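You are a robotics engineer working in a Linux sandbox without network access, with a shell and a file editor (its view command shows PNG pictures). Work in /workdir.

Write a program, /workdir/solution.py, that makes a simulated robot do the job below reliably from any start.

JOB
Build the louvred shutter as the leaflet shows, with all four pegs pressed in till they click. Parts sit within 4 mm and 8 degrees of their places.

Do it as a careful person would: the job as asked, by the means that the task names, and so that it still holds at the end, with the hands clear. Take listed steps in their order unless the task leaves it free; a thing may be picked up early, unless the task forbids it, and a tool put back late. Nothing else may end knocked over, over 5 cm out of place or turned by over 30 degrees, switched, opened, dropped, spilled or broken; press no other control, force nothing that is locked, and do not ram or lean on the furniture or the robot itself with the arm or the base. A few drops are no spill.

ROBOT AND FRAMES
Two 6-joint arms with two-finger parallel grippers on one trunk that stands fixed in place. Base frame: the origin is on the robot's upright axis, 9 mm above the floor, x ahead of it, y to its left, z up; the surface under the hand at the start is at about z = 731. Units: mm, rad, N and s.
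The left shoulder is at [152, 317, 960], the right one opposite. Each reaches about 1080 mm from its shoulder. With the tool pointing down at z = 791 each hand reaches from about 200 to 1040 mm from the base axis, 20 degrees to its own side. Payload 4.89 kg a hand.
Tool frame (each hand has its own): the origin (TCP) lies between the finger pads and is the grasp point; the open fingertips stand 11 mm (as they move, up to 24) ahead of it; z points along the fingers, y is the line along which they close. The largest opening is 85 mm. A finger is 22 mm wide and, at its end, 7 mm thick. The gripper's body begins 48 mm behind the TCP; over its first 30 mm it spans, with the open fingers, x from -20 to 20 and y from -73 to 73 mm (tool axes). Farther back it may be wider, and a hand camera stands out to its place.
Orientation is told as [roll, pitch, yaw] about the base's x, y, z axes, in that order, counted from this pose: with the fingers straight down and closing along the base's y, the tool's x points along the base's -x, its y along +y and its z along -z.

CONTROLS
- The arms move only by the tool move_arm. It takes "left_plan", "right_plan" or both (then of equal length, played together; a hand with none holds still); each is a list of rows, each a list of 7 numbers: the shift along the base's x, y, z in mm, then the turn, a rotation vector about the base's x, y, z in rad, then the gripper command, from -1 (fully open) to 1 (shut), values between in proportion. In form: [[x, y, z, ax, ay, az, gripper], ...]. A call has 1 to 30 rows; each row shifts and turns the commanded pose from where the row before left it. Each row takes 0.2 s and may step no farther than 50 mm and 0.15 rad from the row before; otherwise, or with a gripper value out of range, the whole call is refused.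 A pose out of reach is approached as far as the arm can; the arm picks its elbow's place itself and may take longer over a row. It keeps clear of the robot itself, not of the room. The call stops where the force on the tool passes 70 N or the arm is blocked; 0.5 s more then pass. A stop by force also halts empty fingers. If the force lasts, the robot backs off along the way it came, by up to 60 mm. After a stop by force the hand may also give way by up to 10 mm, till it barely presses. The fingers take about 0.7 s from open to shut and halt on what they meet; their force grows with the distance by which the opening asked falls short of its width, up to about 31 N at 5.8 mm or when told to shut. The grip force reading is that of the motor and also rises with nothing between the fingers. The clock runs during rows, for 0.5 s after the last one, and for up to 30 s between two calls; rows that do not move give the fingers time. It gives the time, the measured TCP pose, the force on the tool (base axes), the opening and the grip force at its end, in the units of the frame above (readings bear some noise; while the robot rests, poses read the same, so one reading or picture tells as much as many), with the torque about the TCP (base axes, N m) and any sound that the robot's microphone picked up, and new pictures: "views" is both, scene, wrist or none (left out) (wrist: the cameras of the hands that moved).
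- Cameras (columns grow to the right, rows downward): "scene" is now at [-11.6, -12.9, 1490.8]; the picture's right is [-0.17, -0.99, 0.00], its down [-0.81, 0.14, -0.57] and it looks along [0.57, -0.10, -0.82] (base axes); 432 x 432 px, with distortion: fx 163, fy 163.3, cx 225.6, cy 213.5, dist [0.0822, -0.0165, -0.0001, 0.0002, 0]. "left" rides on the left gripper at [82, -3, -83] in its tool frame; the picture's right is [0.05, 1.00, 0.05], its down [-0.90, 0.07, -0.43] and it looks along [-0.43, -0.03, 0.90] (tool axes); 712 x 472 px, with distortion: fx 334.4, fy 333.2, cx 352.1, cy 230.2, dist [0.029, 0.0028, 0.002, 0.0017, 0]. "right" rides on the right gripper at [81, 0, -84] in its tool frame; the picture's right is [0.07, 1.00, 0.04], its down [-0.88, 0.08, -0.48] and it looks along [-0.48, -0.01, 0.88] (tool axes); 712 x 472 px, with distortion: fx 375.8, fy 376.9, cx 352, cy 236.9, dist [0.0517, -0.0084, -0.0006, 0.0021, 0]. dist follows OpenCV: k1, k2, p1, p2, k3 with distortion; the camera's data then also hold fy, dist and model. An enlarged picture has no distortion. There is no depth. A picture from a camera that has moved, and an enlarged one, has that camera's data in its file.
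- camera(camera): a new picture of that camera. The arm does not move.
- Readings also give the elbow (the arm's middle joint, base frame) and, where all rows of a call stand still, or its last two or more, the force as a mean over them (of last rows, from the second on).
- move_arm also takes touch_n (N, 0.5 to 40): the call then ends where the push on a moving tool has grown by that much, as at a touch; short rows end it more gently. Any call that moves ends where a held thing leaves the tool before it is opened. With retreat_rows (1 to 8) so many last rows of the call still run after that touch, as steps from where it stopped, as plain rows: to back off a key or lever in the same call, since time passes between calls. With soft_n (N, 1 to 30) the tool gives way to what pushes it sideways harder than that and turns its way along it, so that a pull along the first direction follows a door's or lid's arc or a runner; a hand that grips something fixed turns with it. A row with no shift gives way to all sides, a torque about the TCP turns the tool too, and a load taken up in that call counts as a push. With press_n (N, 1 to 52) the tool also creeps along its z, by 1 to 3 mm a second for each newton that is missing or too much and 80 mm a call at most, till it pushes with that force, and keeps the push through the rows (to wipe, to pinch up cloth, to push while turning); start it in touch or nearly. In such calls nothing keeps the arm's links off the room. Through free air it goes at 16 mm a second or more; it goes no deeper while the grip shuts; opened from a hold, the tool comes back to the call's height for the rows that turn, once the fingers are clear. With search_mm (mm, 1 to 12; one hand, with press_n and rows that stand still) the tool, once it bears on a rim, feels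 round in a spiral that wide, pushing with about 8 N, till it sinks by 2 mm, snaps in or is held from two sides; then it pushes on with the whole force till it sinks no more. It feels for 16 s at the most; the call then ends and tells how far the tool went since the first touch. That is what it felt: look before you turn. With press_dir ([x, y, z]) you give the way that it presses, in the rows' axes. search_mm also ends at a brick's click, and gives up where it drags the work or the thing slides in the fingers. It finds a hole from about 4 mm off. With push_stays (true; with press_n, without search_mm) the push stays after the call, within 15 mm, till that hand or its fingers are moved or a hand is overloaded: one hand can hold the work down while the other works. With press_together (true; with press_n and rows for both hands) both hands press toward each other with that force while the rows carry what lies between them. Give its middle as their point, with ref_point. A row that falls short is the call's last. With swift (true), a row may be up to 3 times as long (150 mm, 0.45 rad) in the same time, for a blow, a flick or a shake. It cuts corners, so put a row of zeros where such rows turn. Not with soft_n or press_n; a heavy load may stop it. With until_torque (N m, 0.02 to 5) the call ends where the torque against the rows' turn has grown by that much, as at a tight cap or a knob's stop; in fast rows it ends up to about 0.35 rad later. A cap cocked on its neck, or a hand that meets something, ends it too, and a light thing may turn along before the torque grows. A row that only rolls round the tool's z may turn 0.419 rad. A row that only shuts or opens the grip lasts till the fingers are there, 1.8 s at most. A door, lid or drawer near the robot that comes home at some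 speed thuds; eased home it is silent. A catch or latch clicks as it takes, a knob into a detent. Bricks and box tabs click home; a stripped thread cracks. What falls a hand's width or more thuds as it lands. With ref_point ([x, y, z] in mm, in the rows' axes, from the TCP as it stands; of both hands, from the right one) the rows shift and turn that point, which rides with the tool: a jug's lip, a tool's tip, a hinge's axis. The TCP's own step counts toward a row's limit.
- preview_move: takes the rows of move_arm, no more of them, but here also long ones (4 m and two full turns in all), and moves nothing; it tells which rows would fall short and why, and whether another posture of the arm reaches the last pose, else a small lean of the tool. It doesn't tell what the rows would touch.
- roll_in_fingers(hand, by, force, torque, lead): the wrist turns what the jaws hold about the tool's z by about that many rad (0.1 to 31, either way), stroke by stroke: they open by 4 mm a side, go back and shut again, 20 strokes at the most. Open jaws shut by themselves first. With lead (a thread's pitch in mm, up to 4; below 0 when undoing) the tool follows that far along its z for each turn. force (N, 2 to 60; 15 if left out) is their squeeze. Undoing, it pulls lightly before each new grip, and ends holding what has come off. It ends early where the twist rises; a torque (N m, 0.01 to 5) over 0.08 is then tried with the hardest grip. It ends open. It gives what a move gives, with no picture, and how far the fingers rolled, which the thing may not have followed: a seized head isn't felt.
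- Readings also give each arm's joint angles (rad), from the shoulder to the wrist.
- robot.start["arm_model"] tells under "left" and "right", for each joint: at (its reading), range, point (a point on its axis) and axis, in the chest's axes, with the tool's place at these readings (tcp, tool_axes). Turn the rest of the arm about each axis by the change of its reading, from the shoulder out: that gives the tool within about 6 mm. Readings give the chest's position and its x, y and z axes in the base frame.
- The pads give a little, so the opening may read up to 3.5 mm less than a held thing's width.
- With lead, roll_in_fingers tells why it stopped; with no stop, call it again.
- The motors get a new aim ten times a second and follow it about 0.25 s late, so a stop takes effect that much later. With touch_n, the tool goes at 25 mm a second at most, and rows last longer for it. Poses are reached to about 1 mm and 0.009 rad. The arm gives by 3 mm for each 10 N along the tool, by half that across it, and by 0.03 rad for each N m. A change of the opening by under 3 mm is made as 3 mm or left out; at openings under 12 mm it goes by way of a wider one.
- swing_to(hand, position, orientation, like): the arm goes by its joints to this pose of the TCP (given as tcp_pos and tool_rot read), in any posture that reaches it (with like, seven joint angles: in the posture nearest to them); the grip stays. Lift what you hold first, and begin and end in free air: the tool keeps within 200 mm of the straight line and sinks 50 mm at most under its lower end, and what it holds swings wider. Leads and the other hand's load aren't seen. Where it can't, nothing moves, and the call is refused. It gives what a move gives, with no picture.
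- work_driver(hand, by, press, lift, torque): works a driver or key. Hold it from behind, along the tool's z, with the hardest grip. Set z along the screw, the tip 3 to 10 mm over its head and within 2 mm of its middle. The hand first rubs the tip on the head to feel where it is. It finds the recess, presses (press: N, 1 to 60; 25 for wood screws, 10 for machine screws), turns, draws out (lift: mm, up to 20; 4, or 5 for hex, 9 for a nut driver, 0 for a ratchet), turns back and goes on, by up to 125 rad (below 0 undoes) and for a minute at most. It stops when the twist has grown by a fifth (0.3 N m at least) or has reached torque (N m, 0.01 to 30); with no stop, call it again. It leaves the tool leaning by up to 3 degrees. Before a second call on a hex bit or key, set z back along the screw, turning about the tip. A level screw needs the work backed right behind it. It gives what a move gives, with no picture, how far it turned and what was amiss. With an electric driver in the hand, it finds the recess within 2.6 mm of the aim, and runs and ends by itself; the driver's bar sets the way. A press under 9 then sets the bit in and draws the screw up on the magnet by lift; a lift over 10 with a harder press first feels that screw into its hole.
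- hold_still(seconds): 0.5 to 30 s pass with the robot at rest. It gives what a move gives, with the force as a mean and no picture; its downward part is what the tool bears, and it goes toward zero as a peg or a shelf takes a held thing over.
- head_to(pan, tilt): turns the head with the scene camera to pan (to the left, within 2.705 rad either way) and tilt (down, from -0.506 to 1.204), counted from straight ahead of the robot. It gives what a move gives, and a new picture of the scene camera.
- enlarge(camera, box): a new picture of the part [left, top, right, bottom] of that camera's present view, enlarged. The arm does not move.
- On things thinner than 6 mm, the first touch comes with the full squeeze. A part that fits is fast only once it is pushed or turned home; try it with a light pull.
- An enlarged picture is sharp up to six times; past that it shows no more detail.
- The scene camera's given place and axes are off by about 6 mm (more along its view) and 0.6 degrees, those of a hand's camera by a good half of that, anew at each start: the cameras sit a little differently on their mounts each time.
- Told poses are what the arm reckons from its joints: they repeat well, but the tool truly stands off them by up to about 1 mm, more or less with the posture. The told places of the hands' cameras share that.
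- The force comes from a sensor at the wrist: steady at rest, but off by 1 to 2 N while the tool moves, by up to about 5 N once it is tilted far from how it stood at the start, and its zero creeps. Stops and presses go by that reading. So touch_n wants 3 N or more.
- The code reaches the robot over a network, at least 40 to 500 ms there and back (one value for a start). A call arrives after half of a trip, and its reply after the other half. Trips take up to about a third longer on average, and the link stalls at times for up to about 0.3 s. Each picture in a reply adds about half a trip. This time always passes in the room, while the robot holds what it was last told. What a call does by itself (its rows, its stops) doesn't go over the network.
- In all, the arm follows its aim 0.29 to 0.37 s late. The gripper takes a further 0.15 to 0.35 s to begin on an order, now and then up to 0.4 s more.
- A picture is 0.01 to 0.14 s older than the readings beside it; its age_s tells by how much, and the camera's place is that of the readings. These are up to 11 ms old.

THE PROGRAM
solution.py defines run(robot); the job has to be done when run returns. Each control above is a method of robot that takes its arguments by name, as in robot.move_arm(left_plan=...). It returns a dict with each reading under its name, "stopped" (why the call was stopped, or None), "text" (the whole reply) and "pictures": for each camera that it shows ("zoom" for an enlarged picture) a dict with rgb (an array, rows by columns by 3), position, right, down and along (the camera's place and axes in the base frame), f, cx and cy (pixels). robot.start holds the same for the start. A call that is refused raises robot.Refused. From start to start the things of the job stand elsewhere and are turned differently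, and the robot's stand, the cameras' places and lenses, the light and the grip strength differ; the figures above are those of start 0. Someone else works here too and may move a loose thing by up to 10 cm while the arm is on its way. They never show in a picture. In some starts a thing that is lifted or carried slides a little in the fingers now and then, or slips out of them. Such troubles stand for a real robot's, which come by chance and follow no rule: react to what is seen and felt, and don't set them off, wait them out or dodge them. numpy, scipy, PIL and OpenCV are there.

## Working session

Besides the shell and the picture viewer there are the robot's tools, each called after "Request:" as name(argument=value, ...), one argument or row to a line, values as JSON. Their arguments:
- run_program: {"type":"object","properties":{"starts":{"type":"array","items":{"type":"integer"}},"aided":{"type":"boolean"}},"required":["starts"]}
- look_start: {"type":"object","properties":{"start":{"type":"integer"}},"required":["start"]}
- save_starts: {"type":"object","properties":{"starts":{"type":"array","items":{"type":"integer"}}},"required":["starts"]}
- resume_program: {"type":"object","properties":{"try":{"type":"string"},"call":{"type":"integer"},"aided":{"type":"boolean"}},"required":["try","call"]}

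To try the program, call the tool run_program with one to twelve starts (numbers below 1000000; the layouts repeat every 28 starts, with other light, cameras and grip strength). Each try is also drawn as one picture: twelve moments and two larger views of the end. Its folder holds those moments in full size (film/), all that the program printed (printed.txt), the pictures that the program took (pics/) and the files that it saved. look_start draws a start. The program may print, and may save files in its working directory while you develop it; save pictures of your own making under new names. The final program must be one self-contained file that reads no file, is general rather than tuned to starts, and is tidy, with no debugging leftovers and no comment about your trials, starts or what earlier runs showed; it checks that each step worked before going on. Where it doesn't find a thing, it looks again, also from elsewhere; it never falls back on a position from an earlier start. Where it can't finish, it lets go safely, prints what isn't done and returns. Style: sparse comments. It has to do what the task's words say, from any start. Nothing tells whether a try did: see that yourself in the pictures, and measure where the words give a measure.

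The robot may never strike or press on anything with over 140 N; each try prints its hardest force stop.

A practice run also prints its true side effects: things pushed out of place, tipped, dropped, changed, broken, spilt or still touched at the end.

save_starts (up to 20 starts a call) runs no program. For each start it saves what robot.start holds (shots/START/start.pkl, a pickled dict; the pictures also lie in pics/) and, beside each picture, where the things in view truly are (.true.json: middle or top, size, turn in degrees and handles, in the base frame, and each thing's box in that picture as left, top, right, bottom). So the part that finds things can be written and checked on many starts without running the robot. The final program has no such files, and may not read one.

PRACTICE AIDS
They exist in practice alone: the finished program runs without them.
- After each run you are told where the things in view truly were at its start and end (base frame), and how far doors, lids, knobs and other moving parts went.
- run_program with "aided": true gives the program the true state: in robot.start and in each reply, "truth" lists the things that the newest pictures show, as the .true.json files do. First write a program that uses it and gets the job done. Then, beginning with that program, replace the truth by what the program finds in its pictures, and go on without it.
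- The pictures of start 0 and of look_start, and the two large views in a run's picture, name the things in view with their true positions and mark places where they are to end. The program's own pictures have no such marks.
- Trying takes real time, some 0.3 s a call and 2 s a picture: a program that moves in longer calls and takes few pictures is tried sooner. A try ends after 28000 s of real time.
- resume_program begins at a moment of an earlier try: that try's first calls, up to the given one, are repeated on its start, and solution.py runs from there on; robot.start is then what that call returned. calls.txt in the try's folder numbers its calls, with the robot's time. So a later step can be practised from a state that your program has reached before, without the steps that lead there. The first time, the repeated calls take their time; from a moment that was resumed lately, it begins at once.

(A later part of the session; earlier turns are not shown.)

```bash
cd /workdir && cat src/80_job.py
```

```text
# ---------------------------------------------------------------------- job

class Job(Scout):
    def effort(self, hand, poses, ways, opening, boxes):
        """The cost of working at each pose and leaving it by its way; infinite where that can't be done."""
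        stages = np.array([shift(share * ways) @ poses for share in (0, 0.15, 0.4, 1)])
        reach = hand.linkage.spare_reach(stages).min(0)
        gap = np.where(reach > 0, 60.0, 0.0)
        for stage in stages:
            free = gap > 0
            if free.any():
                gap[free] = np.minimum(gap[free], hand.gap(stage[free], opening, boxes))
        return np.where(gap > 0, 4 * (1 + poses[..., 2, 2]) + 1 / (abs(gap) + 1) + 15 / (abs(reach) + 8), np.inf)

    def taking(self, hand, kind, part):
        """The cost of picking a part up, by flip and grasp. It is higher where the fingers have little play."""
        poses = part.pose @ kind.flips[:, None] @ kind.grasps
        costs = np.full(poses.shape[:2], np.inf)
        for width in set(kind.widths):
            some = np.tile(kind.widths == width, (len(poses), 1))
            for play, surcharge in ((4, 8), (8, 2), (14, 0)):
                efforts = self.effort(hand, poses[some], upward(poses[some]), width + play, self.obstacles(part))
                costs[some] = np.minimum(costs[some], efforts + surcharge)
                some[some] = np.isfinite(efforts)
        for grip in self.grips:
            near, alike = length(at(poses) - at(grip)) / 30, length(poses[..., :3, 2] - grip[:3, 2]) / 0.2
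            costs += np.exp(-near ** 2) * (3 + 8 * np.exp(-alike ** 2))
        return costs + kind.costs

    def homing(self, hand, kind, seat, grasps):
        """For each grasp: the least cost of bringing the part to a seat, and where to let go, in the seat's axes."""
        goals = (shift(np.outer(kind.shorts, Z))[:, None] @ kind.flips).reshape(-1, 4, 4)
        seat = self.frame.pose @ seat
        costs = self.effort(hand, seat @ goals[:, None] @ grasps, kind.way_out(seat, goals[:, None]), kind.width + 7, self.obstacles())
        costs = self.varied(costs + 1.5 * goals[:, 2, 3:] / kind.shorts.max())
        return costs.min(0), goals[costs.argmin(0)]

    def reaches(self, hand, kind, seat):
        return np.isfinite(self.homing(hand, kind, seat, kind.grasps[kind.widths == kind.width][::3])[0]).any()

    def prospects(self, hand, kind, seat):
        """For each grasp: the cost of going on to a seat, by way of the other hand if need be."""
        marks, fitting = place(inv(kind.grasps), kind.marks), kind.widths == kind.width
        blind = ~(hand.camera.frames(marks, kind.width) & (marks[..., 0] > -30)).any(1)
        crowding = length(place(kind.grasps, -60 * Z)[:, :2]) < 45
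        costs = HANDOVER * (1 if self.reaches(self.other(hand), kind, seat) else 2) + 4.0 * crowding + 7 * fitting
        costs[fitting] = np.minimum(self.homing(hand, kind, seat, kind.grasps[fitting])[0], costs[fitting])
        return costs + 3 * blind

    def in_the_way(self, part):
        return self.over_frame(at(part.pose)) or part.pose[2, 3] > self.table + 40

    def plan_pick(self, kind, seats):
        """Shares the parts among the open seats, and gives hand, part and grasp for the first."""
        parts = self.of_kind(kind.shape)
        if not parts:
            raise Setback(f"no {kind.name} was found")
        taking = self.varied(np.array([[self.taking(hand, kind, part) for part in parts] for hand in self.hands]))
        onward = np.array([[self.prospects(hand, kind, seat) for seat in seats[:len(parts)]] for hand in self.hands])
        table = np.minimum((onward[:, :, None] + taking.min(2)[:, None]).min((0, 3)), 100)
        table[0] = np.where(table[0] < 100, table[0] - [200 * self.in_the_way(part) for part in parts], 1000)
        p = linear_sum_assignment(table)[1][0]
        costs = taking[:, p] + onward[:, :1]
        h, flip, grasp = np.unravel_index(costs.argmin(), costs.shape)
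        if np.isinf(costs.min()):
            self.free_up(kind, parts[p])
            raise Setback(f"no {kind.name} can be gripped")
        parts[p].pose = parts[p].pose @ kind.flips[flip]
        return self.hands[h], parts[p], grasp

    def close_views(self, camera, shape, pose):
        return [camera.zoom(at(pose), 45) if shape is PEG else camera.look()]

    def roomy_opening(self, hand, poses, width, plays, boxes):
        """The widest opening that leaves about as much room outside the fingers as between them."""
        roomy = (play for play in plays if hand.gap(poses, min(width + play + min(play, 6), WIDEST), boxes).min() > 0)
        return min(width + next(roomy, plays[-1]), WIDEST)

    def grip(self, hand, target, width, way, boxes):
        hand.asked = self.roomy_opening(hand, shift(np.outer((0, 0.1, 0.3, 0.6), way)) @ target, width, (18, 12, 8, 6, 4), boxes)
        hand.way_out = way
        for aside in np.outer((0, 0.3, -0.3), min(hand.asked - width, 8) * Y):
            hand.line(shift(0.55 * way) @ target @ shift(aside), 10, 3)
            if hand.feel(target @ shift(aside), 5) < (1.8 if width == STRIPS.width else 3.5) or not hand.touched:
                break
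        else:
            raise Setback("the fingers met something")
        if hand.touched:
            hand.line(shift(Z) @ hand.pose)
        hand.jaws(0)
        if not -3.5 < hand.opening - width < 2:
            hand.jaws(max(width, hand.opening) + 6)
            raise Setback("the grip missed")

    def close_in(self, hand, part, grasp, width):
        """Brings the hand near a part and finds just how that lies."""
        shape, boxes, others = part.shape, self.obstacles(part), self.boxes(part)
        stand_off = shift(upward(part.pose @ grasp)) @ part.pose @ grasp
        opening = self.roomy_opening(hand, stand_off[None], width, (WIDEST, 30, 10), boxes)
        beside = shift(10 * Z) @ stand_off @ shift(np.outer((-40, 40), Y))
        costs = self.effort(hand, beside, 0 * Z, opening, boxes)
        views = []
        for pose in [beside[costs.argmin()]] * int(np.isfinite(costs.min())) + [stand_off]:
            self.go(hand, pose, opening)
            views += self.close_views(hand.camera, shape, part.pose)
        guesses = [part.pose, *(part.pose @ shift(k * end) for k in (9, 18, 27) for end in shape.ends)]
        lies_flat = shape is SLAT and abs(part.pose[2, 0]) > 0.999
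        pose, support = best_fit(views, shape, guesses, sliding(shape, part.pose[2, :3], 3, 0.1 if lies_flat else 0.6), 5, others, 0.6)
        if support < 0.6 and len(views) > 1 and shape is not PEG:
            free = best_fit(views, shape, shift(4 * Z) @ guesses, (5, 5, 5, 0.1, 0.1, 0.1), 9, others)
            pose, support = free if free[1] > 0.68 else (pose, support)
        if support < 0.4:
            raise Setback("the part is not where it was")
        part.pose = pose

    def pick(self, kind, seats):
        for _ in range(2):
            hand, part, g = self.plan_pick(kind, seats)
            planned = place(part.pose, kind.shape.hull)
            self.close_in(hand, part, kind.grasps[g], kind.widths[g])
            if abs(place(part.pose, kind.shape.hull) - planned)[:, 2].max() < 5:
                break
        target = part.pose @ kind.grasps[g]
        self.grips.append(target)
        self.grip(hand, target, kind.widths[g], upward(target), self.obstacles(part))
        hand.take(part, kind.widths[g])
        self.loose.remove(part)
        hand.back_out()
        return hand

    def haul(self, part, move):
        """Slides the frame or a board over the table by one of its rails."""
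        for hand in self.laden():
            self.park(hand)
        free = [hand for hand in self.hands if not hand.load]
        if part is self.frame:
            self.view_frame(hands=free)
        elif not self.find_board([self.peer(self.above(at(part.pose), 50), 300, hands=free).look()], part.shape, at(part.pose)):
            raise Setback("the board is not where it was")
        grasps, costs, (width, *_) = map(np.concatenate, zip(*HANDLES[part.shape]))
        poses = part.pose @ grasps
        boxes = [box for box in self.obstacles() if 2 * box.half[:2].min() != width]
        costs = costs + [sum(self.effort(hand, shift(k * move) @ poses, 60 * Z, width + 12, boxes * (1 - k)) for k in (0, 1))
                         for hand in free]
        if np.isinf(costs.min()):
            raise Setback("no rail can be gripped")
        h, k = np.unravel_index(costs.argmin(), costs.shape)
        hand = free[h]
        self.go(hand, shift(60 * Z) @ poses[k], width + 18)
        self.grip(hand, poses[k], width, 60 * Z, boxes)
        start = at(hand.pose)
        hand.feel(shift(move) @ hand.pose, 20)
        move = (at(hand.pose) - start) * (1, 1, 0)
        part.pose, self.hauled[part] = shift(move) @ part.pose, self.hauled.get(part, 0) + move
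        hand.jaws(width + 12)
        hand.back_out()

    def budge(self, part, toward=None):
        """Hauls a thing a little way: toward the nearer shoulder, if no other way is given."""
        if toward is None:
            toward = min((hand.linkage.shoulder - at(part.pose) for hand in self.hands), key=length)
        moves = turn(Z, (0, 0.3, -0.3, 0.6, -0.6))[:, :3, :3] @ unit(toward * (1, 1, 0)) * 40
        rims = place(shift(moves) @ part.pose, part.shape.hull)
        free = clearance(rims, np.zeros(rims.shape[1]), self.boxes(part, *self.loose, *self.built)) > 3
        free &= length(self.hauled.get(part, 0) + moves) < 125
        if free.any():
            self.haul(part, moves[free.argmax()])

    def fingertips_on(self, spots, move, boxes):
        """The hand and pose that best bring the shut fingertips down on one of some spots, to go on by a move."""
        poses = (spots[:, None, None] @ headings(0, 15)[:, None] @ PRESSES).reshape(-1, 4, 4)
        costs = self.varied(np.array([sum(self.effort(hand, shift(k * move) @ poses, 40 * Z, 0, boxes) for k in (0, 1)) / 2
                                      + 0.1 * abs(hand.linkage.posture(poses)[:, 5]) + length(at(hand.pose) - at(spots[0])) / 5000
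                                      for hand in self.hands]))
        h, k = np.unravel_index(costs.argmin(), costs.shape)
        return (self.hands[h], poses[k]) if np.isfinite(costs.min()) else (None, None)

    def drag(self, kind, part):
        """Draws a part that can't be gripped to where it can, with the fingertips on its top. Tells whether it did."""
        start, boxes, body = part.pose, self.obstacles(part), part.boxes()[-1]
        hull, lengthwise = place(start, kind.shape.hull), start[:3, :3] @ np.subtract(*kind.marks)
        moves = DRAGS @ turn(Z, -heading(lengthwise))[:3, :3]
        room = clearance(hull + (np.linspace(0, 1, 8)[:, None, None] * moves)[:, :, None], np.zeros(len(hull)), boxes)
        surely_table = cv2.convexHull(np.concatenate([box.corners() for box in self.boxes()])[:, :2].astype(np.float32))
        top = at(body.pose) + Z / (abs(body.pose[2, :3]) / body.half).max()
        spots = flat_pose(top + np.outer((0, 0.2, -0.2), lengthwise * (kind is not PEGS)), heading(lengthwise))
        for move in moves[room.min(0) > min(room[0, 0], 0) - 2.5]:
            part.pose = shift(move) @ start
            if cv2.pointPolygonTest(surely_table, at(part.pose)[:2].tolist(), False) > 0 \
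                    and min(self.taking(hand, kind, part).min() for hand in self.hands) < 30:
                hand, pose = self.fingertips_on(spots, move, boxes)
                if hand:
                    self.go(hand, shift(35 * Z) @ pose, 0)
                    hand.way_out = 50 * Z
                    hand.feel(shift(-15 * Z) @ pose)
                    hand.line(shift(move + 5 * unit(move)) @ hand.pose, 5, press_n=6, press_dir=[0, 0, -1])
                    return True
        part.pose = start
        return False

    def free_up(self, kind, part):
        """Moves a part that can't be gripped, or else the board that it lies on or beside."""
        racked = kind is SLATS and abs(part.pose[2, 2]) > 0.9 and part.pose[2, 3] > self.table + 25
        if not racked and self.drag(kind, part):
            return
        for board in (self.fixtures[shape] for shape in (RACK, TRAY) if shape in self.fixtures):
            apart = board.boxes()[0].distance(self.above(at(part.pose), 5))
            if apart < 40:
                self.budge(board, at(board.pose) - at(part.pose) if apart > 0 else None)

    def refine_hold(self, hand, views, pose, play, wobble):
        """Gives the hold that the hand's own views show near a pose, and its support."""
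        spread = sliding(hand.load, hand.hold[1, :3], play, wobble)
        found = [fit(views, hand.load, pose, spread, reach, self.boxes()) for reach in (1.2, 4)]
        holds = [(inv(hand.pose) @ pose, support) for pose, support in found]
        return max((pair for pair in holds if hand.could_hold(pair[0])), key=lambda pair: pair[1], default=(inv(hand.pose) @ pose, 0))

    def measure_hold(self, hand, views):
        """Finds how the part sits in the fingers, from the views of this hand and the other."""
        shape, others = hand.load, self.boxes()
        spread = sliding(shape, hand.hold[1, :3], 8, 1.5)
        found = best_fit(views, shape, hand.pose @ SLIDES @ hand.squared(hand.hold), spread, 7, others)
        slid = [found[0] @ shift(k * end) for k in (15, 30, 45) for end in shape.ends if found[1] < 0.6]
        pose, support = ranked(views, shape, [found, *(fit(views, shape, pose, spread, 7, others) for pose in slid)], others)[0]
        if support < 0.3:
            raise OutOfSight("the part does not show in the fingers")
        hand.hold = self.refine_hold(hand, views[:1], hand.pose @ hand.squared(inv(hand.pose) @ pose), 0.6, 0.3)[0]

    def check_hold(self, hand, doubted=False):
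        """Looks at the held part, and has the other hand look too if it seems to have slid."""
        shape, thought = hand.load, hand.pose @ hand.hold
        views = self.close_views(hand.camera, shape, thought)
        hold, support = self.refine_hold(hand, views, thought, 1.5, 0.6)
        if not doubted and support > 0.5 and length(place(hold, shape.hull) - place(hand.hold, shape.hull)).max() < 3:
            hand.hold = hold
            return views
        witness, closing = self.other(hand), hand.pose[:3, 1]
        sight = closing * np.sign(closing[:2] @ (at(thought) - witness.linkage.shoulder)[:2]) - 0.7 * Z
        try:
            second = self.close_views(self.peer(at(thought), 300, sight, hands=[witness]), shape, thought)
        except OutOfSight:
            second = [self.scene.zoom(at(thought), 150)]
        self.park(witness)
        self.measure_hold(hand, views + second)
        return views

    def plan_handover(self, giver, kind, seat):
        """Gives the part's pose, and flip and grasp for the other hand."""
        taker, backs = self.other(giver), shift(np.outer((0, -15, -35, -60), Z))
        grasps = (kind.flips[:, None] @ kind.grasps).reshape(-1, 4, 4)
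< truncated lines 251-261 >
...250) for z in (130, 200)]
        poses = np.concatenate([self.attitudes(giver, spot, angles) @ giver.hold for spot in spots])
        poses[:, :3, 3] = np.repeat(spots, len(angles), 0)
        poses = poses[giver.linkage.spare_reach(poses @ inv(giver.hold) @ backs[::3, None]).min(0) > 5]
        gives, takes = poses @ inv(giver.hold), poses[:, None] @ grasps[best]
        total = costs[best] + (4 * (1 + gives[:, 2, 2]) ** 2 + poses[:, 2, 3] / 70)[:, None] + 4 * (1 + takes[..., 2, 2]) ** 2
        total += 2 * taker.linkage.side * takes[..., 1, 2] + self.over_frame(at(poses))[:, None]
        total[taker.linkage.spare_reach(takes @ backs[::3, None, None]).min(0) < 5] = np.inf
        order = np.argsort(self.varied(total), None)[:np.isfinite(total).sum()]
        for i, j in zip(*np.unravel_index(np.r_[order[:400], order[400::len(order) // 400 + 1]], total.shape)):
            if giver.gap(gives[i] @ backs, giver.width, self.obstacles(), True).min() > 15 \
                    and taker.gap(takes[i, j] @ backs, widths[best[j]] + 18, self.obstacles() + giver.arm_boxes(gives[i])).min() > 15:
                return poses[i], *divmod(best[j], len(kind.grasps))
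        raise Setback(f"the {kind.name} can't be handed over")

    def hand_over(self, giver, kind, seat):
        taker = self.other(giver)
        pose, flip, g = self.plan_handover(giver, kind, seat)
        self.go(giver, pose @ inv(giver.hold))
        giver.hold = giver.hold @ kind.flips[flip]
        target = giver.pose @ giver.hold @ kind.grasps[g]
        way = -60 * target[:3, 2]
        taker.asked = kind.widths[g] + 18
        self.travel(taker, shift(way) @ target)
        self.measure_hold(giver, [view for hand in (giver, taker) for view in self.close_views(hand.camera, kind.shape, pose)])
        self.grip(taker, giver.pose @ giver.hold @ kind.grasps[g], kind.widths[g], way, giver.blinds())
        taker.take(Part(kind.shape, giver.pose @ giver.hold), kind.widths[g])
        taker.way_out, giver.way_out = None, -60 * giver.pose[:3, 2]
        giver.release(10)
        giver.back_out()
        return taker

    def lay_down(self, hand, seats):
        """Lays a badly held peg on a bare board and picks again. Gives the hand that then has it, or None."""
        for board in self.fixtures.keys() & (RACK, TRAY):
            spot = self.above(at(self.fixtures[board].pose), 18.5)
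            lying = shift(spot) @ headings(0, 20, 100, heading(hand.linkage.shoulder - spot)) @ turn(Y, np.pi / 2)
            poses = (lying[:, None] @ PEGS.flips @ inv(hand.hold)).reshape(-1, 4, 4)
            costs = self.effort(hand, poses, 60 * Z, hand.width + 10, self.obstacles())
            if np.isfinite(costs.min()) and all(length(at(part.pose) - spot) > 55 for part in self.loose):
                self.go(hand, shift(40 * Z) @ poses[costs.argmin()])
                hand.way_out = 60 * Z
                hand.feel(poses[costs.argmin()])
                self.loose.append(Part(PEG, hand.pose @ hand.hold))
                hand.release(10)
                hand.back_out()
                return self.pick(PEGS, seats)
        return None

    def ease_in(self, hand, seat, goal, end, brink, bite, aside):
        """Leads a part that barely fits between two stops in by one end, sets that to its stop and lowers the other."""
        flip = shift(-at(goal)) @ goal @ inv(hand.hold)

        def leaning(lead, along, short):
            return seat @ shift(along * lead + aside + short * Z) @ turn(np.cross(Z, lead), bite / length(end)) @ flip

        def merit(lead):
            return min(hand.linkage.spare_reach(leaning(lead, -3, brink)), 5) + lead @ flip[:3, 0]

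        lead = max((unit(end), -unit(end)), key=merit)
        hand.line(leaning(lead, -3, brink + bite + 5), 10)
        level = seat @ shift(0.5 * lead + aside + max(brink - bite - 1, goal[2, 3]) * Z) @ flip
        return hand.feel(leaning(lead, -3, brink), 5) < 4 and hand.feel(leaning(lead, 1.2, brink), 6) < 3 and hand.feel(level, 8) < 4

    def lower(self, hand, seat, goal, force):
        """Gives the distance from its seat at which the held part stopped."""
        return hand.feel(seat @ goal @ inv(hand.hold), force) + goal[2, 3]

    def insert_slat(self, hand, frame, seat, goal):
        seat = frame @ seat @ shift(-0.7 * X)  # a seated slat leans on one wall of its slot
        if not self.ease_in(hand, seat, goal, 88 * Y, 44.5, 6, 0 * X) or self.lower(hand, seat, goal, 10) > 34:
            return False
        self.check_hold(hand)
        return place(inv(seat) @ hand.pose @ hand.hold, (-88 * Y, 88 * Y))[:, 2].max() < 38

    def insert_strip(self, hand, frame, seat, goal):
        inward = -np.sign(seat[1, 3]) * Y
        return self.ease_in(hand, frame @ seat, goal, 135 * X, 4.5, 4.5, 2 * inward) and self.lower(hand, frame @ seat, goal, 10) < 7

    def insert_peg(self, hand, frame, seat, goal):
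        """Feels with the peg's tip for the strip's hole, and draws that over the frame's hole if it isn't there."""
        strip = min((part for part in self.built if part.shape is STRIP), key=lambda part: length(at(part.pose) - at(seat)))
        hole, views = seat[0, 3] * X, self.close_views(hand.camera, PEG, hand.pose @ hand.hold)
        seen, support = fit(views, STRIP, frame @ strip.pose, sliding(STRIP, Z, 1), 2.5, self.boxes(strip) + hand.carried())
        frame = shift(place(seen, hole) - place(frame @ strip.pose, hole)) @ frame if support > 0.3 else frame
        clear, entered = shift(np.outer((28, 17), Z) - at(goal)) @ goal
        for probe in PROBES:
            upper = frame @ shift(place(strip.pose, hole) + Z + probe)
            hand.line(upper @ clear @ inv(hand.hold), 10)
            if self.lower(hand, upper, entered, 4) < 21:
                break
            hand.line(upper @ clear @ inv(hand.hold), 10)
        else:
            return False
        off = (at(seat) - place(strip.pose, hole)) * (1, 1, 0)
        if length(off) > 1.5 or self.setbacks > 1:
            upper = upper @ shift(off - 0.8 * unit(off) + self.dither())
            self.lower(hand, upper, entered, 5)
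        return self.lower(hand, upper, goal, 5) < 18

    def regrip(self, hand, kind, seats):
        """A peg that is handed over goes from head to stem or from stem to head; where that won't do, it is laid down."""
        if kind is not PEGS:
            lay = False
        elif hand.width == kind.width:
            lay = self.reaches(hand, kind, seats[0])
        else:
            lay = hand.width == PEG_LENGTH or not self.reaches(self.other(hand), kind, seats[0])
        return (lay and self.lay_down(hand, seats)) or self.hand_over(hand, kind, seats[0])

    def bring(self, kind, seats):
        again = bool(self.laden())
        hand = self.laden()[0] if again else self.pick(kind, seats)
        for passes in range(4):
            if hand.width == kind.width:
                self.check_hold(hand, again and not passes)
                (cost,), (goal,) = self.homing(hand, kind, seats[0], inv(hand.hold)[None])
                if np.isfinite(cost):
                    break
            if passes == 3:
                if min(length(at(self.frame.pose @ seats[0]) - other.linkage.shoulder) for other in self.hands) > 750:
                    self.budge(self.frame)
                raise Setback(f"the {kind.name}'s place is out of reach")
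            hand = self.regrip(hand, kind, seats)
        beside = -0.5 * at(seats[0]) * Y * (kind is STRIPS)  # a strip right above its rail would hide it
        self.go(hand, self.frame.pose @ seats[0] @ shift(beside + kind.hover * Z - at(goal)) @ goal @ inv(hand.hold) @ shift(-20 * Z))
        views = self.check_hold(hand)
        frame = self.check_frame([hand.camera.look()] if kind is PEGS else views) @ shift(self.dither())
        hand.way_out = kind.way_out(frame @ seats[0], goal)
        if not {SLATS: self.insert_slat, STRIPS: self.insert_strip, PEGS: self.insert_peg}[kind](hand, frame, seats[0], goal):
            raise Setback(f"the {kind.name} did not go in")
        hand.release(7)
        hand.back_out()

    def sitting(self, kind, seat):
        """The pose, in the frame's axes, of the part that a look shows in a seat, or None. One that lies askew there counts as loose."""
        if kind is SLATS:
            views, frame = self.view_frame(0.8 * seat[0, 3], 255, 0.25 * X - Z)
            shape, offsets, spread = SLAT, grid((0,), (0,), (0,)), (0.5, FIXED, 4, 0.05, 0.01, 0.005)
        elif kind is STRIPS:
            views, frame = self.view_frame()
            shape, offsets, spread = LAID_STRIP, grid((0, -6, 6), (0, -6, 6), (0,)), (2, 2, 1, 0.01, 0.01, 0.02)
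        else:
            frame = self.view_frame()[1]
            views = self.close_views(self.peer(place(frame @ seat, 15 * Z), 220, (0.6, 0, -1)), PEG, frame @ seat)
            shape, offsets, spread = PEG, grid((0,), (0,), range(0, 19, 3)), (1.5, 1.5, 4, 0.05, 0.05, FIXED)
        pose, support = best_fit(views, shape, frame @ seat @ shift(offsets), spread, 4, self.boxes(), 0.85)
        if support < 0.55:
            return None
        off = place(inv(frame) @ pose, kind.marks) - place(seat, kind.marks)
        if length(off[:, :2]).max() < 6 if kind is PEGS else length(off).max() < 3.5:
            return inv(frame) @ pose
        if fit(views, kind.shape, pose, spread, 2, self.boxes())[1] > 0.5:
            self.loose.append(Part(kind.shape, pose))
        return None

    def press(self, peg):
        """Pushes a peg that stands in its hole home with the shut fingertips."""
        top = place(self.frame.pose, np.r_[place(peg, 15 * Z)[:2], PEGS.seats[0, 2, 3] + PEG_LENGTH / 2])
        hand, pose = self.fingertips_on(shift([top]), 0 * Z, self.obstacles())
        if not hand:
            raise Setback("the peg's head is out of reach")
        self.go(hand, shift(35 * Z) @ pose, 0)
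        hand.way_out = 40 * Z
        if hand.feel(shift(-3 * Z) @ pose) > 24 or not hand.touched:
            raise Setback("the peg's head is not where it should be")
        clicked = "snap" in str(hand.play(hand.pose[None], 14, press_n=52, press_dir=[0, 0, -1]).get("heard"))
        hand.line(shift(20 * Z) @ hand.pose, 5)
        if not clicked and (not self.setbacks or hand.feel(shift(-3 * Z) @ pose) > 6):
            raise Setback("the peg did not click")
        hand.back_out()

    def regroup(self):
        for hand in self.hands:
            if not hand.load and hand.asked == 0 and hand.opening > 1:
                hand.jaws(hand.opening + 8)
            hand.back_out()
        try:
            self.view_frame()
        except Setback:
            pose, support = self.spot_frame(self.overview())
            if support > 0.35:
                self.frame.pose = flat_pose(self.above(at(pose), 0), heading(pose[:3, 0] * (pose[:3, 0] @ self.frame.pose[:3, 0])))
            self.view_frame()

    def recheck_slats(self):
        """Makes sure that no slat has left its slot."""
        (view,), frame = self.view_frame()
        for slat in list(self.built):
            points = place(frame @ slat.pose, np.outer(range(-60, 61, 5), Y))
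            points = points[view.sees(points)]
            if len(points) > 10 and teal(view.sample(view.project(points))).mean() < 0.2:
                self.built.remove(slat)

    def recheck_strips(self):
        """Makes sure that the strips which no peg holds yet still lie in their places."""
        for seat in STRIPS.seats:
            there = [part for part in self.built if abs(part.pose[1, 3] - seat[1, 3]) < 10]
            if len(there) == 1:
                self.built.remove(there[0])
                pose = self.sitting(STRIPS, seat)
                self.built += [] if pose is None else [Part(STRIP, pose)]

    def next_seats(self):
        kind = next(kind for kind in KINDS if self.open_seats(kind))
        return kind, self.open_seats(kind)

    def take_stock(self):
        """Looks at how things stand after a setback. Gives the pose of a part that already is in the next seat, or None."""
        self.regroup()
        if self.laden():
            return None
        kind, (seat, *_) = self.next_seats()
        self.forget(kind.shape)
        pose = self.sitting(kind, seat)
        if kind is PEGS and pose is None and self.setbacks > 1:
            self.recheck_strips()
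        if kind is PEGS and pose is not None and self.setbacks % 4 == 0 and pose[2, 3] > seat[2, 3] + 8:
            self.loose.append(Part(PEG, self.frame.pose @ pose))
            return None
        return pose

    def fill(self):
        """Gets a part into the next open seat."""
        if len(self.built) == len(SLATS.seats) and not self.setbacks:
            self.recheck_slats()
        pose = self.take_stock() if self.setbacks else None
        kind, seats = self.next_seats()
        if pose is None:
            if len(seats) == len(kind.seats) and not self.setbacks:
                self.forget(kind.shape)
            if not self.laden() and self.missing(kind.shape) > 0:
                self.find(kind.shape)
            self.bring(kind, seats)
            pose = self.sitting(kind, seats[0])
        if pose is None:
            raise Setback(f"the {kind.name} does not sit in its place")
        if kind is PEGS:
            self.press(pose)
        self.built.append(Part(kind.shape, pose if kind is STRIPS else seats[0]))
        self.grips = []

    def persist(self, step, *args):
        for self.setbacks in range(12):
            try:
                return step(*args)
            except (Setback, self.robot.Refused, np.linalg.LinAlgError) as setback:
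                reason = str(setback)
        raise GiveUp(reason)

    def withdraw(self):
        """Sets down whatever is still held and takes the hands away."""
        for hand in self.hands:
            hand.back_out()
            if hand.load:
                top = hand.pose
                hand.feel(shift((self.table - hand.pose[2, 3]) * Z) @ top)
                hand.way_out = at(top) - at(hand.pose)
                hand.release(10)
                hand.back_out()
        for hand in self.hands:
            self.park(hand)

    def put_back(self):
        for part, moved in self.hauled.items():
            if length(moved) > 10:
                self.regroup()
                self.haul(part, -moved)

    def assemble(self):
        self.persist(self.survey)
        for _ in range(20):
            if any(map(self.open_seats, KINDS)):
                self.persist(self.fill)
        self.persist(self.put_back)


def run(robot):
    job = Job(robot)
    try:
        job.assemble()
    except GiveUp as reason:
        print(f"Stopped: {reason}.")
    for kind in KINDS:
        if job.open_seats(kind):
            print(f"Not done: {len(job.open_seats(kind))} of the {len(kind.seats)} {kind.name}s.")
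    try:
        job.persist(job.withdraw)
    except GiveUp as reason:
        print(f"The hands are not clear: {reason}.")
```

```bash
cd /workdir && sed -n 247,266p src/80_job.py; cat src/60_robot.py src/70_bench.py src/55_grasps.py
```

```text
    def plan_handover(self, giver, kind, seat):
        """Gives the part's pose, and flip and grasp for the other hand."""
        taker, backs = self.other(giver), shift(np.outer((0, -15, -35, -60), Z))
        grasps = (kind.flips[:, None] @ kind.grasps).reshape(-1, 4, 4)
        widths = np.tile(kind.widths, len(kind.flips))
        costs = np.tile(kind.costs + self.prospects(taker, kind, seat), len(kind.flips))
        body = [box.moved(inv(giver.hold) @ back) for box in (*hand_boxes(giver.width), *hand_boxes(giver.width + 8), CAMERA_BODY) for back in backs[::2]]
        for width in set(widths):
            points, radii = hand_spheres(width + 12)
            room = clearance(place(grasps[widths == width] @ backs[:, None], points), radii, body).min(0)
            costs[widths == width] += np.where(room > 3, 15 / np.maximum(room, 1), np.inf)
        costs[(widths == giver.width) & (widths != kind.width)] = np.inf
        best = np.argsort(costs)[:80]
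        angles = grid(np.arange(-0.9, 0.7, 0.3), giver.linkage.side * np.arange(-1.0, -0.3, 0.2), np.arange(-2.8, 2.9, 0.35))
        spots = [np.array((x, y, self.table + z)) for x in (650, 780) for y in (-250, 0, 250) for z in (130, 200)]
        poses = np.concatenate([self.attitudes(giver, spot, angles) @ giver.hold for spot in spots])
        poses[:, :3, 3] = np.repeat(spots, len(angles), 0)
        poses = poses[giver.linkage.spare_reach(poses @ inv(giver.hold) @ backs[::3, None]).min(0) > 5]
        gives, takes = poses @ inv(giver.hold), poses[:, None] @ grasps[best]
        total = costs[best] + (4 * (1 + gives[:, 2, 2]) ** 2 + poses[:, 2, 3] / 70)[:, None] + 4 * (1 + takes[..., 2, 2]) ** 2
# ------------------------------------------------------------------- robot

class Camera:
    def __init__(self, robot, name, hands, hand=None):
        self.robot, self.name, self.hands, self.hand = robot, name, hands, hand
        self.lens = View(robot.start["pictures"][name])
        self.bracket = inv(hand.pose) @ self.lens.told if hand else None
        self.mount = np.zeros(6)

    def told(self):
        return self.hand.pose @ self.bracket if self.hand else self.lens.told

    def view(self, reply, key):
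        view = View(reply["pictures"][key])
        view.pose = nudged(view.told, self.mount)
        view.blinds = [box for hand in self.hands for box in hand.blinds()]
        return view

    def look(self):
        return self.view(self.robot.camera(camera=self.name), self.name)

    def enlarge(self, middle, share):
        half = self.lens.size / 2 * np.clip(share, 1 / 6, 1)
        middle = np.clip(middle, half, self.lens.size - half)
        box = np.r_[middle - half, middle + half].tolist()
        return self.view(self.robot.enlarge(camera=self.name, box=box), "zoom")

    def zoom(self, points, margin):
        """A picture that shows the points with a margin in mm."""
        pose = nudged(self.told(), self.mount)
        around = np.reshape(points, (-1, 1, 3)) + margin * np.r_[pose[:3, :2].T, -pose[:3, :2].T]
        pixels = np.clip(self.lens.project(around.reshape(-1, 3), pose), 0, self.lens.size)
        share = (np.ptp(pixels, axis=0) / self.lens.size).max()
        return self.look() if share > 0.9 else self.enlarge((pixels.min(0) + pixels.max(0)) / 2, share)

    def frames(self, points, opening):
        """Whether points, given in the tool's axes, show in this hand camera."""
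        pose = nudged(self.bracket, self.mount)
        return self.lens.inside(self.lens.project(points, pose), 25) & ~hidden(points, at(pose), hand_boxes(opening), 1)


class Hand:
    def __init__(self, robot, name, side, hands):
        self.robot, self.name = robot, name
        self.linkage = Linkage(side, (60, 420 * side, 960))
        self.read(robot.start)
        self.camera = Camera(robot, name, hands, self)
        self.asked = WIDEST
        self.touched = self.clicked = False
        self.load = self.hold = self.width = self.lost_at = self.way_out = None

    def read(self, reply):
        self.pose = shift(reply[self.name + "_tcp_pos"])
        self.pose[:3, :3] = Rotation.from_euler("xyz", reply[self.name + "_tool_rot"]).as_matrix() @ DOWN[:3, :3]
        self.opening = reply[self.name + "_opening"]
        self.force = np.array(reply[self.name + "_contact_force"], float)

    def arm_boxes(self, pose):
        return [Box(shift(centre), np.full(3, 0.8 * radius)) for centre, radius in zip(*self.linkage.spheres(pose))]

    def blinds(self):
        return [box.moved(self.pose) for box in hand_boxes(self.opening)] + self.arm_boxes(self.pose)

    def carried(self):
        return Part(self.load, self.pose @ self.hold).boxes() if self.load else []

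    def bulk(self):
        return self.blinds() + self.carried() + [CAMERA_BODY.moved(self.pose)]

    def gap(self, poses, opening, boxes, laden=False):
        """The room that hand and arm would have at each pose, less a margin."""
        points, radii = hand_spheres(opening)
        if laden and self.load:
            load = place(self.hold, self.load.hull)
            points, radii = np.r_[points, load], np.r_[radii, np.zeros(len(load))]
        joints, girths = self.linkage.spheres(poses)
        return np.minimum(clearance(place(poses, points), 1.1 * radii + 0.4, boxes), clearance(joints, girths + 12, boxes))

    def play(self, poses, rest=0, **options):
        """Moves through the poses, one row each, and gives the last reply."""
        poses = np.concatenate([self.pose[None], poses])
        poses = np.concatenate([poses, np.repeat(poses[-1:], rest, 0)])
        rows = np.c_[(*step_between(poses[:-1], poses[1:]), np.full(len(poses) - 1, 1 - 2 * self.asked / WIDEST))].round(6)
        for first in range(0, len(rows), 30):
            reply = self.robot.move_arm(**{self.name + "_plan": rows[first:first + 30].tolist()}, **options)
            self.read(reply)
            self.clicked |= "snap" in str(reply.get("heard"))
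            if self.load and (self.opening < self.width - 4.5 or "left the tool" in (reply["stopped"] or "")):
                self.load, self.lost_at = None, at(self.pose)
                raise Setback("a part slipped from the fingers")
            if reply["stopped"]:
                break
        return reply

    def line(self, target, pace=30, rest=0, **options):
        move, rotation = step_between(self.pose, target)
        move, rotation = move.round(), rotation * (length(rotation) > 0.006)  # the arm takes no finer steps
        count = int(max(length(move), 250 * length(rotation)) / pace) + 1
        share = np.arange(1, count + 1)[:, None] / count
        return self.play(stepped(self.pose, share * move, share * rotation), rest, **options)

    def feel(self, target, force=4):
        """Moves gently till something is touched, and gives the distance that was left."""
        self.touched = bool(self.line(target, 4, touch_n=force)["stopped"])
        return length(at(target) - at(self.pose))

    def swing_in(self):
        linkage, now = self.linkage, self.linkage.posture(self.pose)
        if linkage.side * now[0] > linkage.outmost + 0.03:
            self.play(paced(linkage.route([now, np.r_[linkage.side * linkage.outmost, now[1:]]]), 25))

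    def jaws(self, opening):
        self.asked = min(opening, WIDEST)
        self.play(self.pose[None], 1)

    def take(self, part, width):
        self.load, self.width = part.shape, width
        self.hold = self.squared(inv(self.pose) @ part.pose)

    def squared(self, hold):
        """The nearest hold in which the part lies true between the pads."""
        closing = hold[1, :3]
        gripped = unit(closing * (1, 1, 0)) if self.load is PEG and self.width != PEG_LENGTH else unit(closing.round())
        return stepped(hold, -hold[1, 3] * Y, np.cross(hold[:3, :3] @ gripped, Y))

    def could_hold(self, hold):
        hull = self.load.hull
        return length(place(hold, hull) - place(self.squared(hold), hull)).max() < (2.5 if self.load is PEG else 2)

    def release(self, extra):
        self.load = None
        self.jaws(self.width + extra)

    def back_out(self):
        way, self.way_out = self.way_out, None
        if way is not None:
            self.line(shift(way) @ self.pose, 12)


# ------------------------------------------------------------ getting about

USUAL_TABLE = 740


class Bench:
    """The robot, what it knows of the table, and how it gets about there."""

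    def __init__(self, robot):
        self.robot = robot
        self.hands = []
        self.hands += [Hand(robot, "left", 1, self.hands), Hand(robot, "right", -1, self.hands)]
        self.scene = Camera(robot, "scene", self.hands)
        self.bearing = robot.start["head pan, tilt"][0]
        self.table = USUAL_TABLE
        self.frame = None
        self.fixtures, self.loose, self.doubted = {}, [], {}
        self.built = []  # posed in the frame's axes
        self.hauled = {}
        self.grips = []  # those tried since the last part went home
        self.barren = []  # where a close look showed no peg
        self.setbacks = 0
        self.rng = np.random.default_rng(0)

    def parts(self, *but):
        standing = [part for part in (self.frame, *self.fixtures.values(), *self.loose) if part and part not in but]
        return standing + [Part(part.shape, self.frame.pose @ part.pose) for part in self.built if part not in but]

    def boxes(self, *but):
        return [box for part in self.parts(*but) for box in part.boxes()]

    def obstacles(self, *but):
        return self.boxes(*but) + [Box.between((300, -2000, 0), (2000, 2000, self.table))]

    def other(self, hand):
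        return self.hands[hand is self.hands[0]]

    def laden(self):
        return [hand for hand in self.hands if hand.load]

    def varied(self, costs):
        """Costs with some chance mixed in after setbacks, so that a bad choice isn't repeated."""
        return costs * (1 + 0.25 * max(self.setbacks - 1, 0) * self.rng.random(np.shape(costs)))

    def dither(self):
        return np.clip(self.setbacks - 1, 0, 4) * self.rng.uniform(-0.4, 0.4, 3) * (1, 1, 0)

    def way_to(self, hand, target):
        """The room to spare on the lowest free way to a pose, and the poses along it."""
        linkage = hand.linkage
        boxes = self.obstacles() + self.other(hand).bulk()
        ends = linkage.posture(np.array([hand.pose, target]))
        routes = []
        for height, farthest in ((0, 2000), (130, 2000), (200, 2000), (200, 620), (300, 620), (240, 500), (380, 500)):
            lifted = np.maximum(ends, np.r_[-9, 0, self.table + height, -9, -9, -9])
            drawn_in = np.minimum(lifted, np.r_[9, farthest, 2000, 9, 9, 9])
            poses = linkage.route([ends[0], lifted[0], *drawn_in, lifted[1], ends[1]])
            from_ends = np.minimum(length(at(poses) - at(hand.pose)), length(at(poses) - at(target)))
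            gaps = hand.gap(poses, max(hand.opening, hand.asked), boxes, True)
            excess = (gaps - np.minimum(0.2 * from_ends, 25)).min()
            if linkage.spare_reach(poses[1:], max(STEEPEST, *linkage.raised(ends)) + 0.05, 0.1).min() > -8:
                routes.append((excess, poses))
                if excess > min(gaps[0] - 2, gaps[-1] - 2, 5):
                    break
        return max(routes, key=lambda r: r[0], default=(-np.inf, None))

    def travel(self, hand, target, rest=1):
        hand.swing_in()
        excess, poses = self.way_to(hand, target)
        if excess < -12:
            raise Setback("no free way for the arm")
        reply = hand.play(paced(poses, 30 if hand.load else 45), rest)
        if "forearm" in (reply["stopped"] or ""):
            hand.linkage.outmost -= 0.15
        if reply["stopped"] or length(at(hand.pose) - at(target)) > 6:
            raise Setback(reply["stopped"] or "the arm fell short")

    def park(self, hand):
        linkage = hand.linkage
        home = linkage.pose(np.array((linkage.side * (linkage.outmost - 0.05), 500, self.table + 210, 0, 0, 0)))
        if length(at(home) - at(hand.pose)) > 40:
            self.travel(hand, home, 0)

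    def go(self, hand, target, opening=WIDEST):
        if not self.other(hand).load:
            self.park(self.other(hand))
        hand.asked = 0 if hand.load else opening
        self.travel(hand, target)

    def attitudes(self, hand, point, angles):
        """Tool orientations near a point, for rows of pitch, lean and roll."""
        pan = hand.linkage.posture(shift(point) @ DOWN)[0]
        return turn(Z, pan) @ turn(Y, angles[:, 0]) @ turn(X, angles[:, 1]) @ turn(Z, angles[:, 2]) @ DOWN

    def viewpoint(self, hand, target, distance, sight, roll, wide):
        """The cost and pose of a look at a point along about a line of sight, with a direction along the picture's width."""
        linkage, bracket = hand.linkage, hand.camera.bracket
        staying = self.other(hand).bulk() if self.other(hand).load else []
        angles = grid(np.arange(-0.9, 0.7, 0.15), np.arange(-0.9, 1.0, 0.15), np.arange(-2.8, 2.9, 0.4))
        poses, ray = self.attitudes(hand, target, angles), bracket[:3, :3] @ unit((0, -0.15, 1))
        poses[:, :3, 3] = target - place(poses, at(bracket) + distance * ray)
        costs = length(poses[:, :3, :3] @ ray - unit(sight)) + 0.05 * length(angles[:, :2])
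        costs += 0.05 * abs(angles[:, 2] - linkage.posture(hand.pose)[5]) if roll is None else 0.4 * abs(angles[:, 2] - roll)
        costs += 0.5 * length(np.cross(poses[:, :3, 1], wide))
        screens = [box for box in self.boxes() + staying if box.distance(target) > 0]
        costs = self.varied(costs + 0.2) + 0.5 * hidden(at(poses @ bracket), target, screens)
        costs[linkage.spare_reach(poses) < 3] = np.inf
        for best in np.array_split(np.argsort(costs), 8):
            free = hand.gap(poses[best], hand.opening if hand.load else WIDEST, self.obstacles() + staying, True) > 25
            for k in best[free][:24:6]:
                if np.isinf(costs[k]) or not staying or self.way_to(hand, poses[k])[0] > -5:
                    return costs[k], poses[k]
        return np.inf, hand.pose

    def peer(self, target, distance, sight=-Z, roll=None, hands=None, wide=0 * X):
        """Brings the better placed hand's camera to bear on a point, and gives that camera."""
        options = [(*self.viewpoint(hand, target, distance, sight, roll, wide), hand) for hand in hands or self.laden() or self.hands]
        cost, pose, hand = min(options, key=lambda o: o[0] + length(at(o[1]) - at(o[2].pose)) / 3000)
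        if np.isinf(cost):
            raise OutOfSight("no view of the place")
        self.go(hand, pose)
        return hand.camera

    def overview(self):
        """Enlarged scene pictures of the table's width."""
        for hand in self.hands:
            if not hand.load:
                self.park(hand)
        lens = self.scene.lens
        return [self.scene.enlarge(lens.centre + lens.focal * (x, 0), 0.5 * lens.focal[0] / lens.size[0])
                for x in (-0.63, -0.21, 0.21, 0.63)]


# ------------------------------------------------------------------- grasps

def pinches(face, width, tilts, offsets, depths, sides=(1,), rolls=(0,), cost=0, by_corner=False):
    """Tool poses, costs and widths for gripping, across its x, a face that looks along its z.

    The offsets place the fingers' middle line on the face, or else their lowest corner.
    """
    tilt, offset, depth, side, roll = grid(np.radians(tilts), offsets, depths, sides, np.radians(rolls)).T
    sunk = (depth - 11 * abs(np.sin(tilt))) / np.cos(tilt)
    aim = offset - by_corner * (sunk * np.sin(tilt) - 11 * np.sign(tilt) * np.cos(tilt))
    attitudes = turn(Y, roll) @ turn(X, tilt) @ turn(Z, side * np.pi / 2) @ DOWN
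    costs = cost + (offset / 45) ** 2 + 2.5 * (1 - depth / depths[0]) + 50 * abs(roll)
    return face @ shift(np.outer(aim, Y)) @ attitudes @ shift(np.outer(sunk - fingertip(width), Z)), costs, np.full(len(costs), width)


def peg_pinches(face, width, *args, **options):
    """Of some pinches, those whose pads cover enough of a peg's head or of its stem alone, the scantier at a higher cost."""
    poses, costs, widths = pinches(face, width, *args, **options)

    def under_pads(points, margin):
        x, _, z = np.moveaxis(place(inv(poses), points), -1, 0)
        return (np.minimum(11 - abs(x), fingertip(width) - z) > margin).sum(1)

    covered = under_pads(np.outer(np.arange(5, 16.5, 0.5) if width == 16 else np.arange(-15, 5, 0.5), Z), 1) / 2
    good = (covered > 2) & ((width == 16) | (under_pads(grid(range(-7, 8), (0,), (5,)), -1.5) == 0))
    return poses[good], (costs + np.maximum(6.5 - covered, 0))[good], widths[good]


def upward(poses):
    """The steepest way that runs along the pads."""
    closing = poses[..., :3, 1]
    return 60 * unit(Z - closing[..., 2:] * closing)


class Kind:
    """How a kind of part is gripped and brought home.

    It goes in with a grip as wide as the first grasps; the others only serve to hand it over. Shorts are the
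    distances from its seat at which it may be let go, and marks are points by which its place in the hand shows.
    """

    def __init__(self, name, shape, seats, flips, grasps, shorts, hover, marks):
        self.name, self.shape, self.seats, self.flips = name, shape, seats, flips
        self.grasps, self.costs, self.widths = map(np.concatenate, zip(*grasps))
        self.width = self.widths[0]
        self.shorts, self.hover, self.marks = np.array(shorts), hover, marks

    def way_out(self, seat, goals):
        return np.maximum(self.hover - goals[..., 2, 3:], 30) * seat[:3, 2]


PEG_LENGTH = 38
HALF_TURNS = turn(np.array((0 * Z, X, Y, Z)), np.pi)
SLATS = Kind("slat", SLAT, SLAT_SEATS, HALF_TURNS,
             [pinches(shift(20 * Z), 6, range(-70, 71, 10), (-70, -45, -20, 0, 20, 45, 70), (22, 12)),
              pinches(axes_pose(3 * X, Z, X), 40, (0,), (-78, -60, -40, -20, 20, 40, 60, 78), (10, 7.5, 5.4)),
              pinches(axes_pose(3 * X, Z, X), 40, (-40, -20, 20, 40), (-78, -50, -20, 20, 50, 78), (14, 10))],
             shorts=(1.5, 10, 18, 26, 31), hover=55, marks=((0, -88, 20), (0, 88, 20)))
STRIPS = Kind("strip", STRIP, STRIP_SEATS, HALF_TURNS,
              [pinches(axes_pose(6 * Z, Y, Z), 40, range(-40, 41, 10), range(-60, 61, 15), (7, 4.5)),
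               pinches(axes_pose(6 * Z, Y, Z), 40, (-20, 0, 20), (-50, -25, 0, 25, 50), (12, 9.5), rolls=(-14, -8, 8, 14), cost=15),
               pinches(axes_pose(6 * Z, Y, Z), 40, (-20, 0, 20), (-100, -80, 80, 100), (10,), cost=32),
               pinches(axes_pose(20 * Y, Z, Y), 12, (-40, -20, 0, 20, 40), (-100, -70, -45, -20, 20, 45, 70, 100), (22, 13))],
              shorts=(1, 2, 3), hover=14, marks=((-100, 0, 6), (100, 0, 6)))
PEGS = Kind("peg", PEG, shift(HOLES + 7 * Z), headings(0, 15),
            [peg_pinches(axes_pose(21 * Z, Y, Z), 16, range(-50, 51, 10), (0,), (14, 12)),
             peg_pinches(axes_pose((8, 0, 11.5), -Y, X), 16, range(25, 70, 5), (0,), (14.5, 12.5), (-1, 1)),
             peg_pinches(axes_pose((8, 0, 15.5), -Y, X), 16, range(25, 70, 10), (0,), (14.5,), (-1, 1), cost=4),
             peg_pinches(axes_pose(12 * Z, -Y, X), 16, range(-45, 61, 15), (-2.5, 2), (5, 3), (-1, 1), (0, 7.5), cost=6, by_corner=True),
             peg_pinches(axes_pose(-19 * Z, Y, -Z), 8, range(-40, 41, 20), (0,), (14, 11)),
             peg_pinches(axes_pose(-12 * Z, -Y, X), 8, range(-60, 16, 15), (0, 5), (4.5, 3), (-1, 1), (0, 7.5), cost=4, by_corner=True),
             peg_pinches(axes_pose((4, 0, -12), -Y, X), 8, range(-48, 25, 8), (0,), (10.5, 8.5), (-1, 1)),
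             pinches(axes_pose(8 * X, Z, X), PEG_LENGTH, (0,), (-6, -3, 0, 3, 6), (14.5, 12, 10), cost=12)],
            shorts=(6, 12, 15), hover=31, marks=((0, 0, -19), (0, 0, 19)))
KINDS = SLATS, STRIPS, PEGS
PRESS_TILTS = np.radians(np.arange(-50, 51, 10))
PRESSES = turn(Y, PRESS_TILTS) @ DOWN @ shift(np.outer(10.5 * np.sign(PRESS_TILTS), X) - fingertip(0) * Z)
SLIDES = np.array([shift((x, 0, 15 + z)) @ turn(Y, a) @ shift(-15 * Z) for x, z, a in grid((-8, 0, 8), (0, 7), (-0.3, -0.15, 0, 0.15, 0.3))])
PROBES = 1.6 * np.sqrt(np.arange(14))[:, None] * turn(Z, 2.4 * np.arange(14))[:, :3, 0]
DRAGS = np.concatenate([far * headings(0, 45)[:, :3, 0] for far in (12, 25, 45, 75, 110)])
HANDOVER = 25
HANDLES = {FRAME: [pinches(shift((x, 0, 46)), 24, (-30, 0, 30), (-40, 0, 40), (14,), (-1, 1)) for x in (-148, 148)],
           RACK: [pinches(axes_pose((0, y, 24), Y, Z), 12, (-30, 0, 30), range(-108, 109, 36), (11,), (-1, 1)) for y in (-68, 68)],
           TRAY: [pinches(shift((55, 0, 36)), 30, (-30, 0, 30), (-60, 0, 60), (14,), (-1, 1))]}
```

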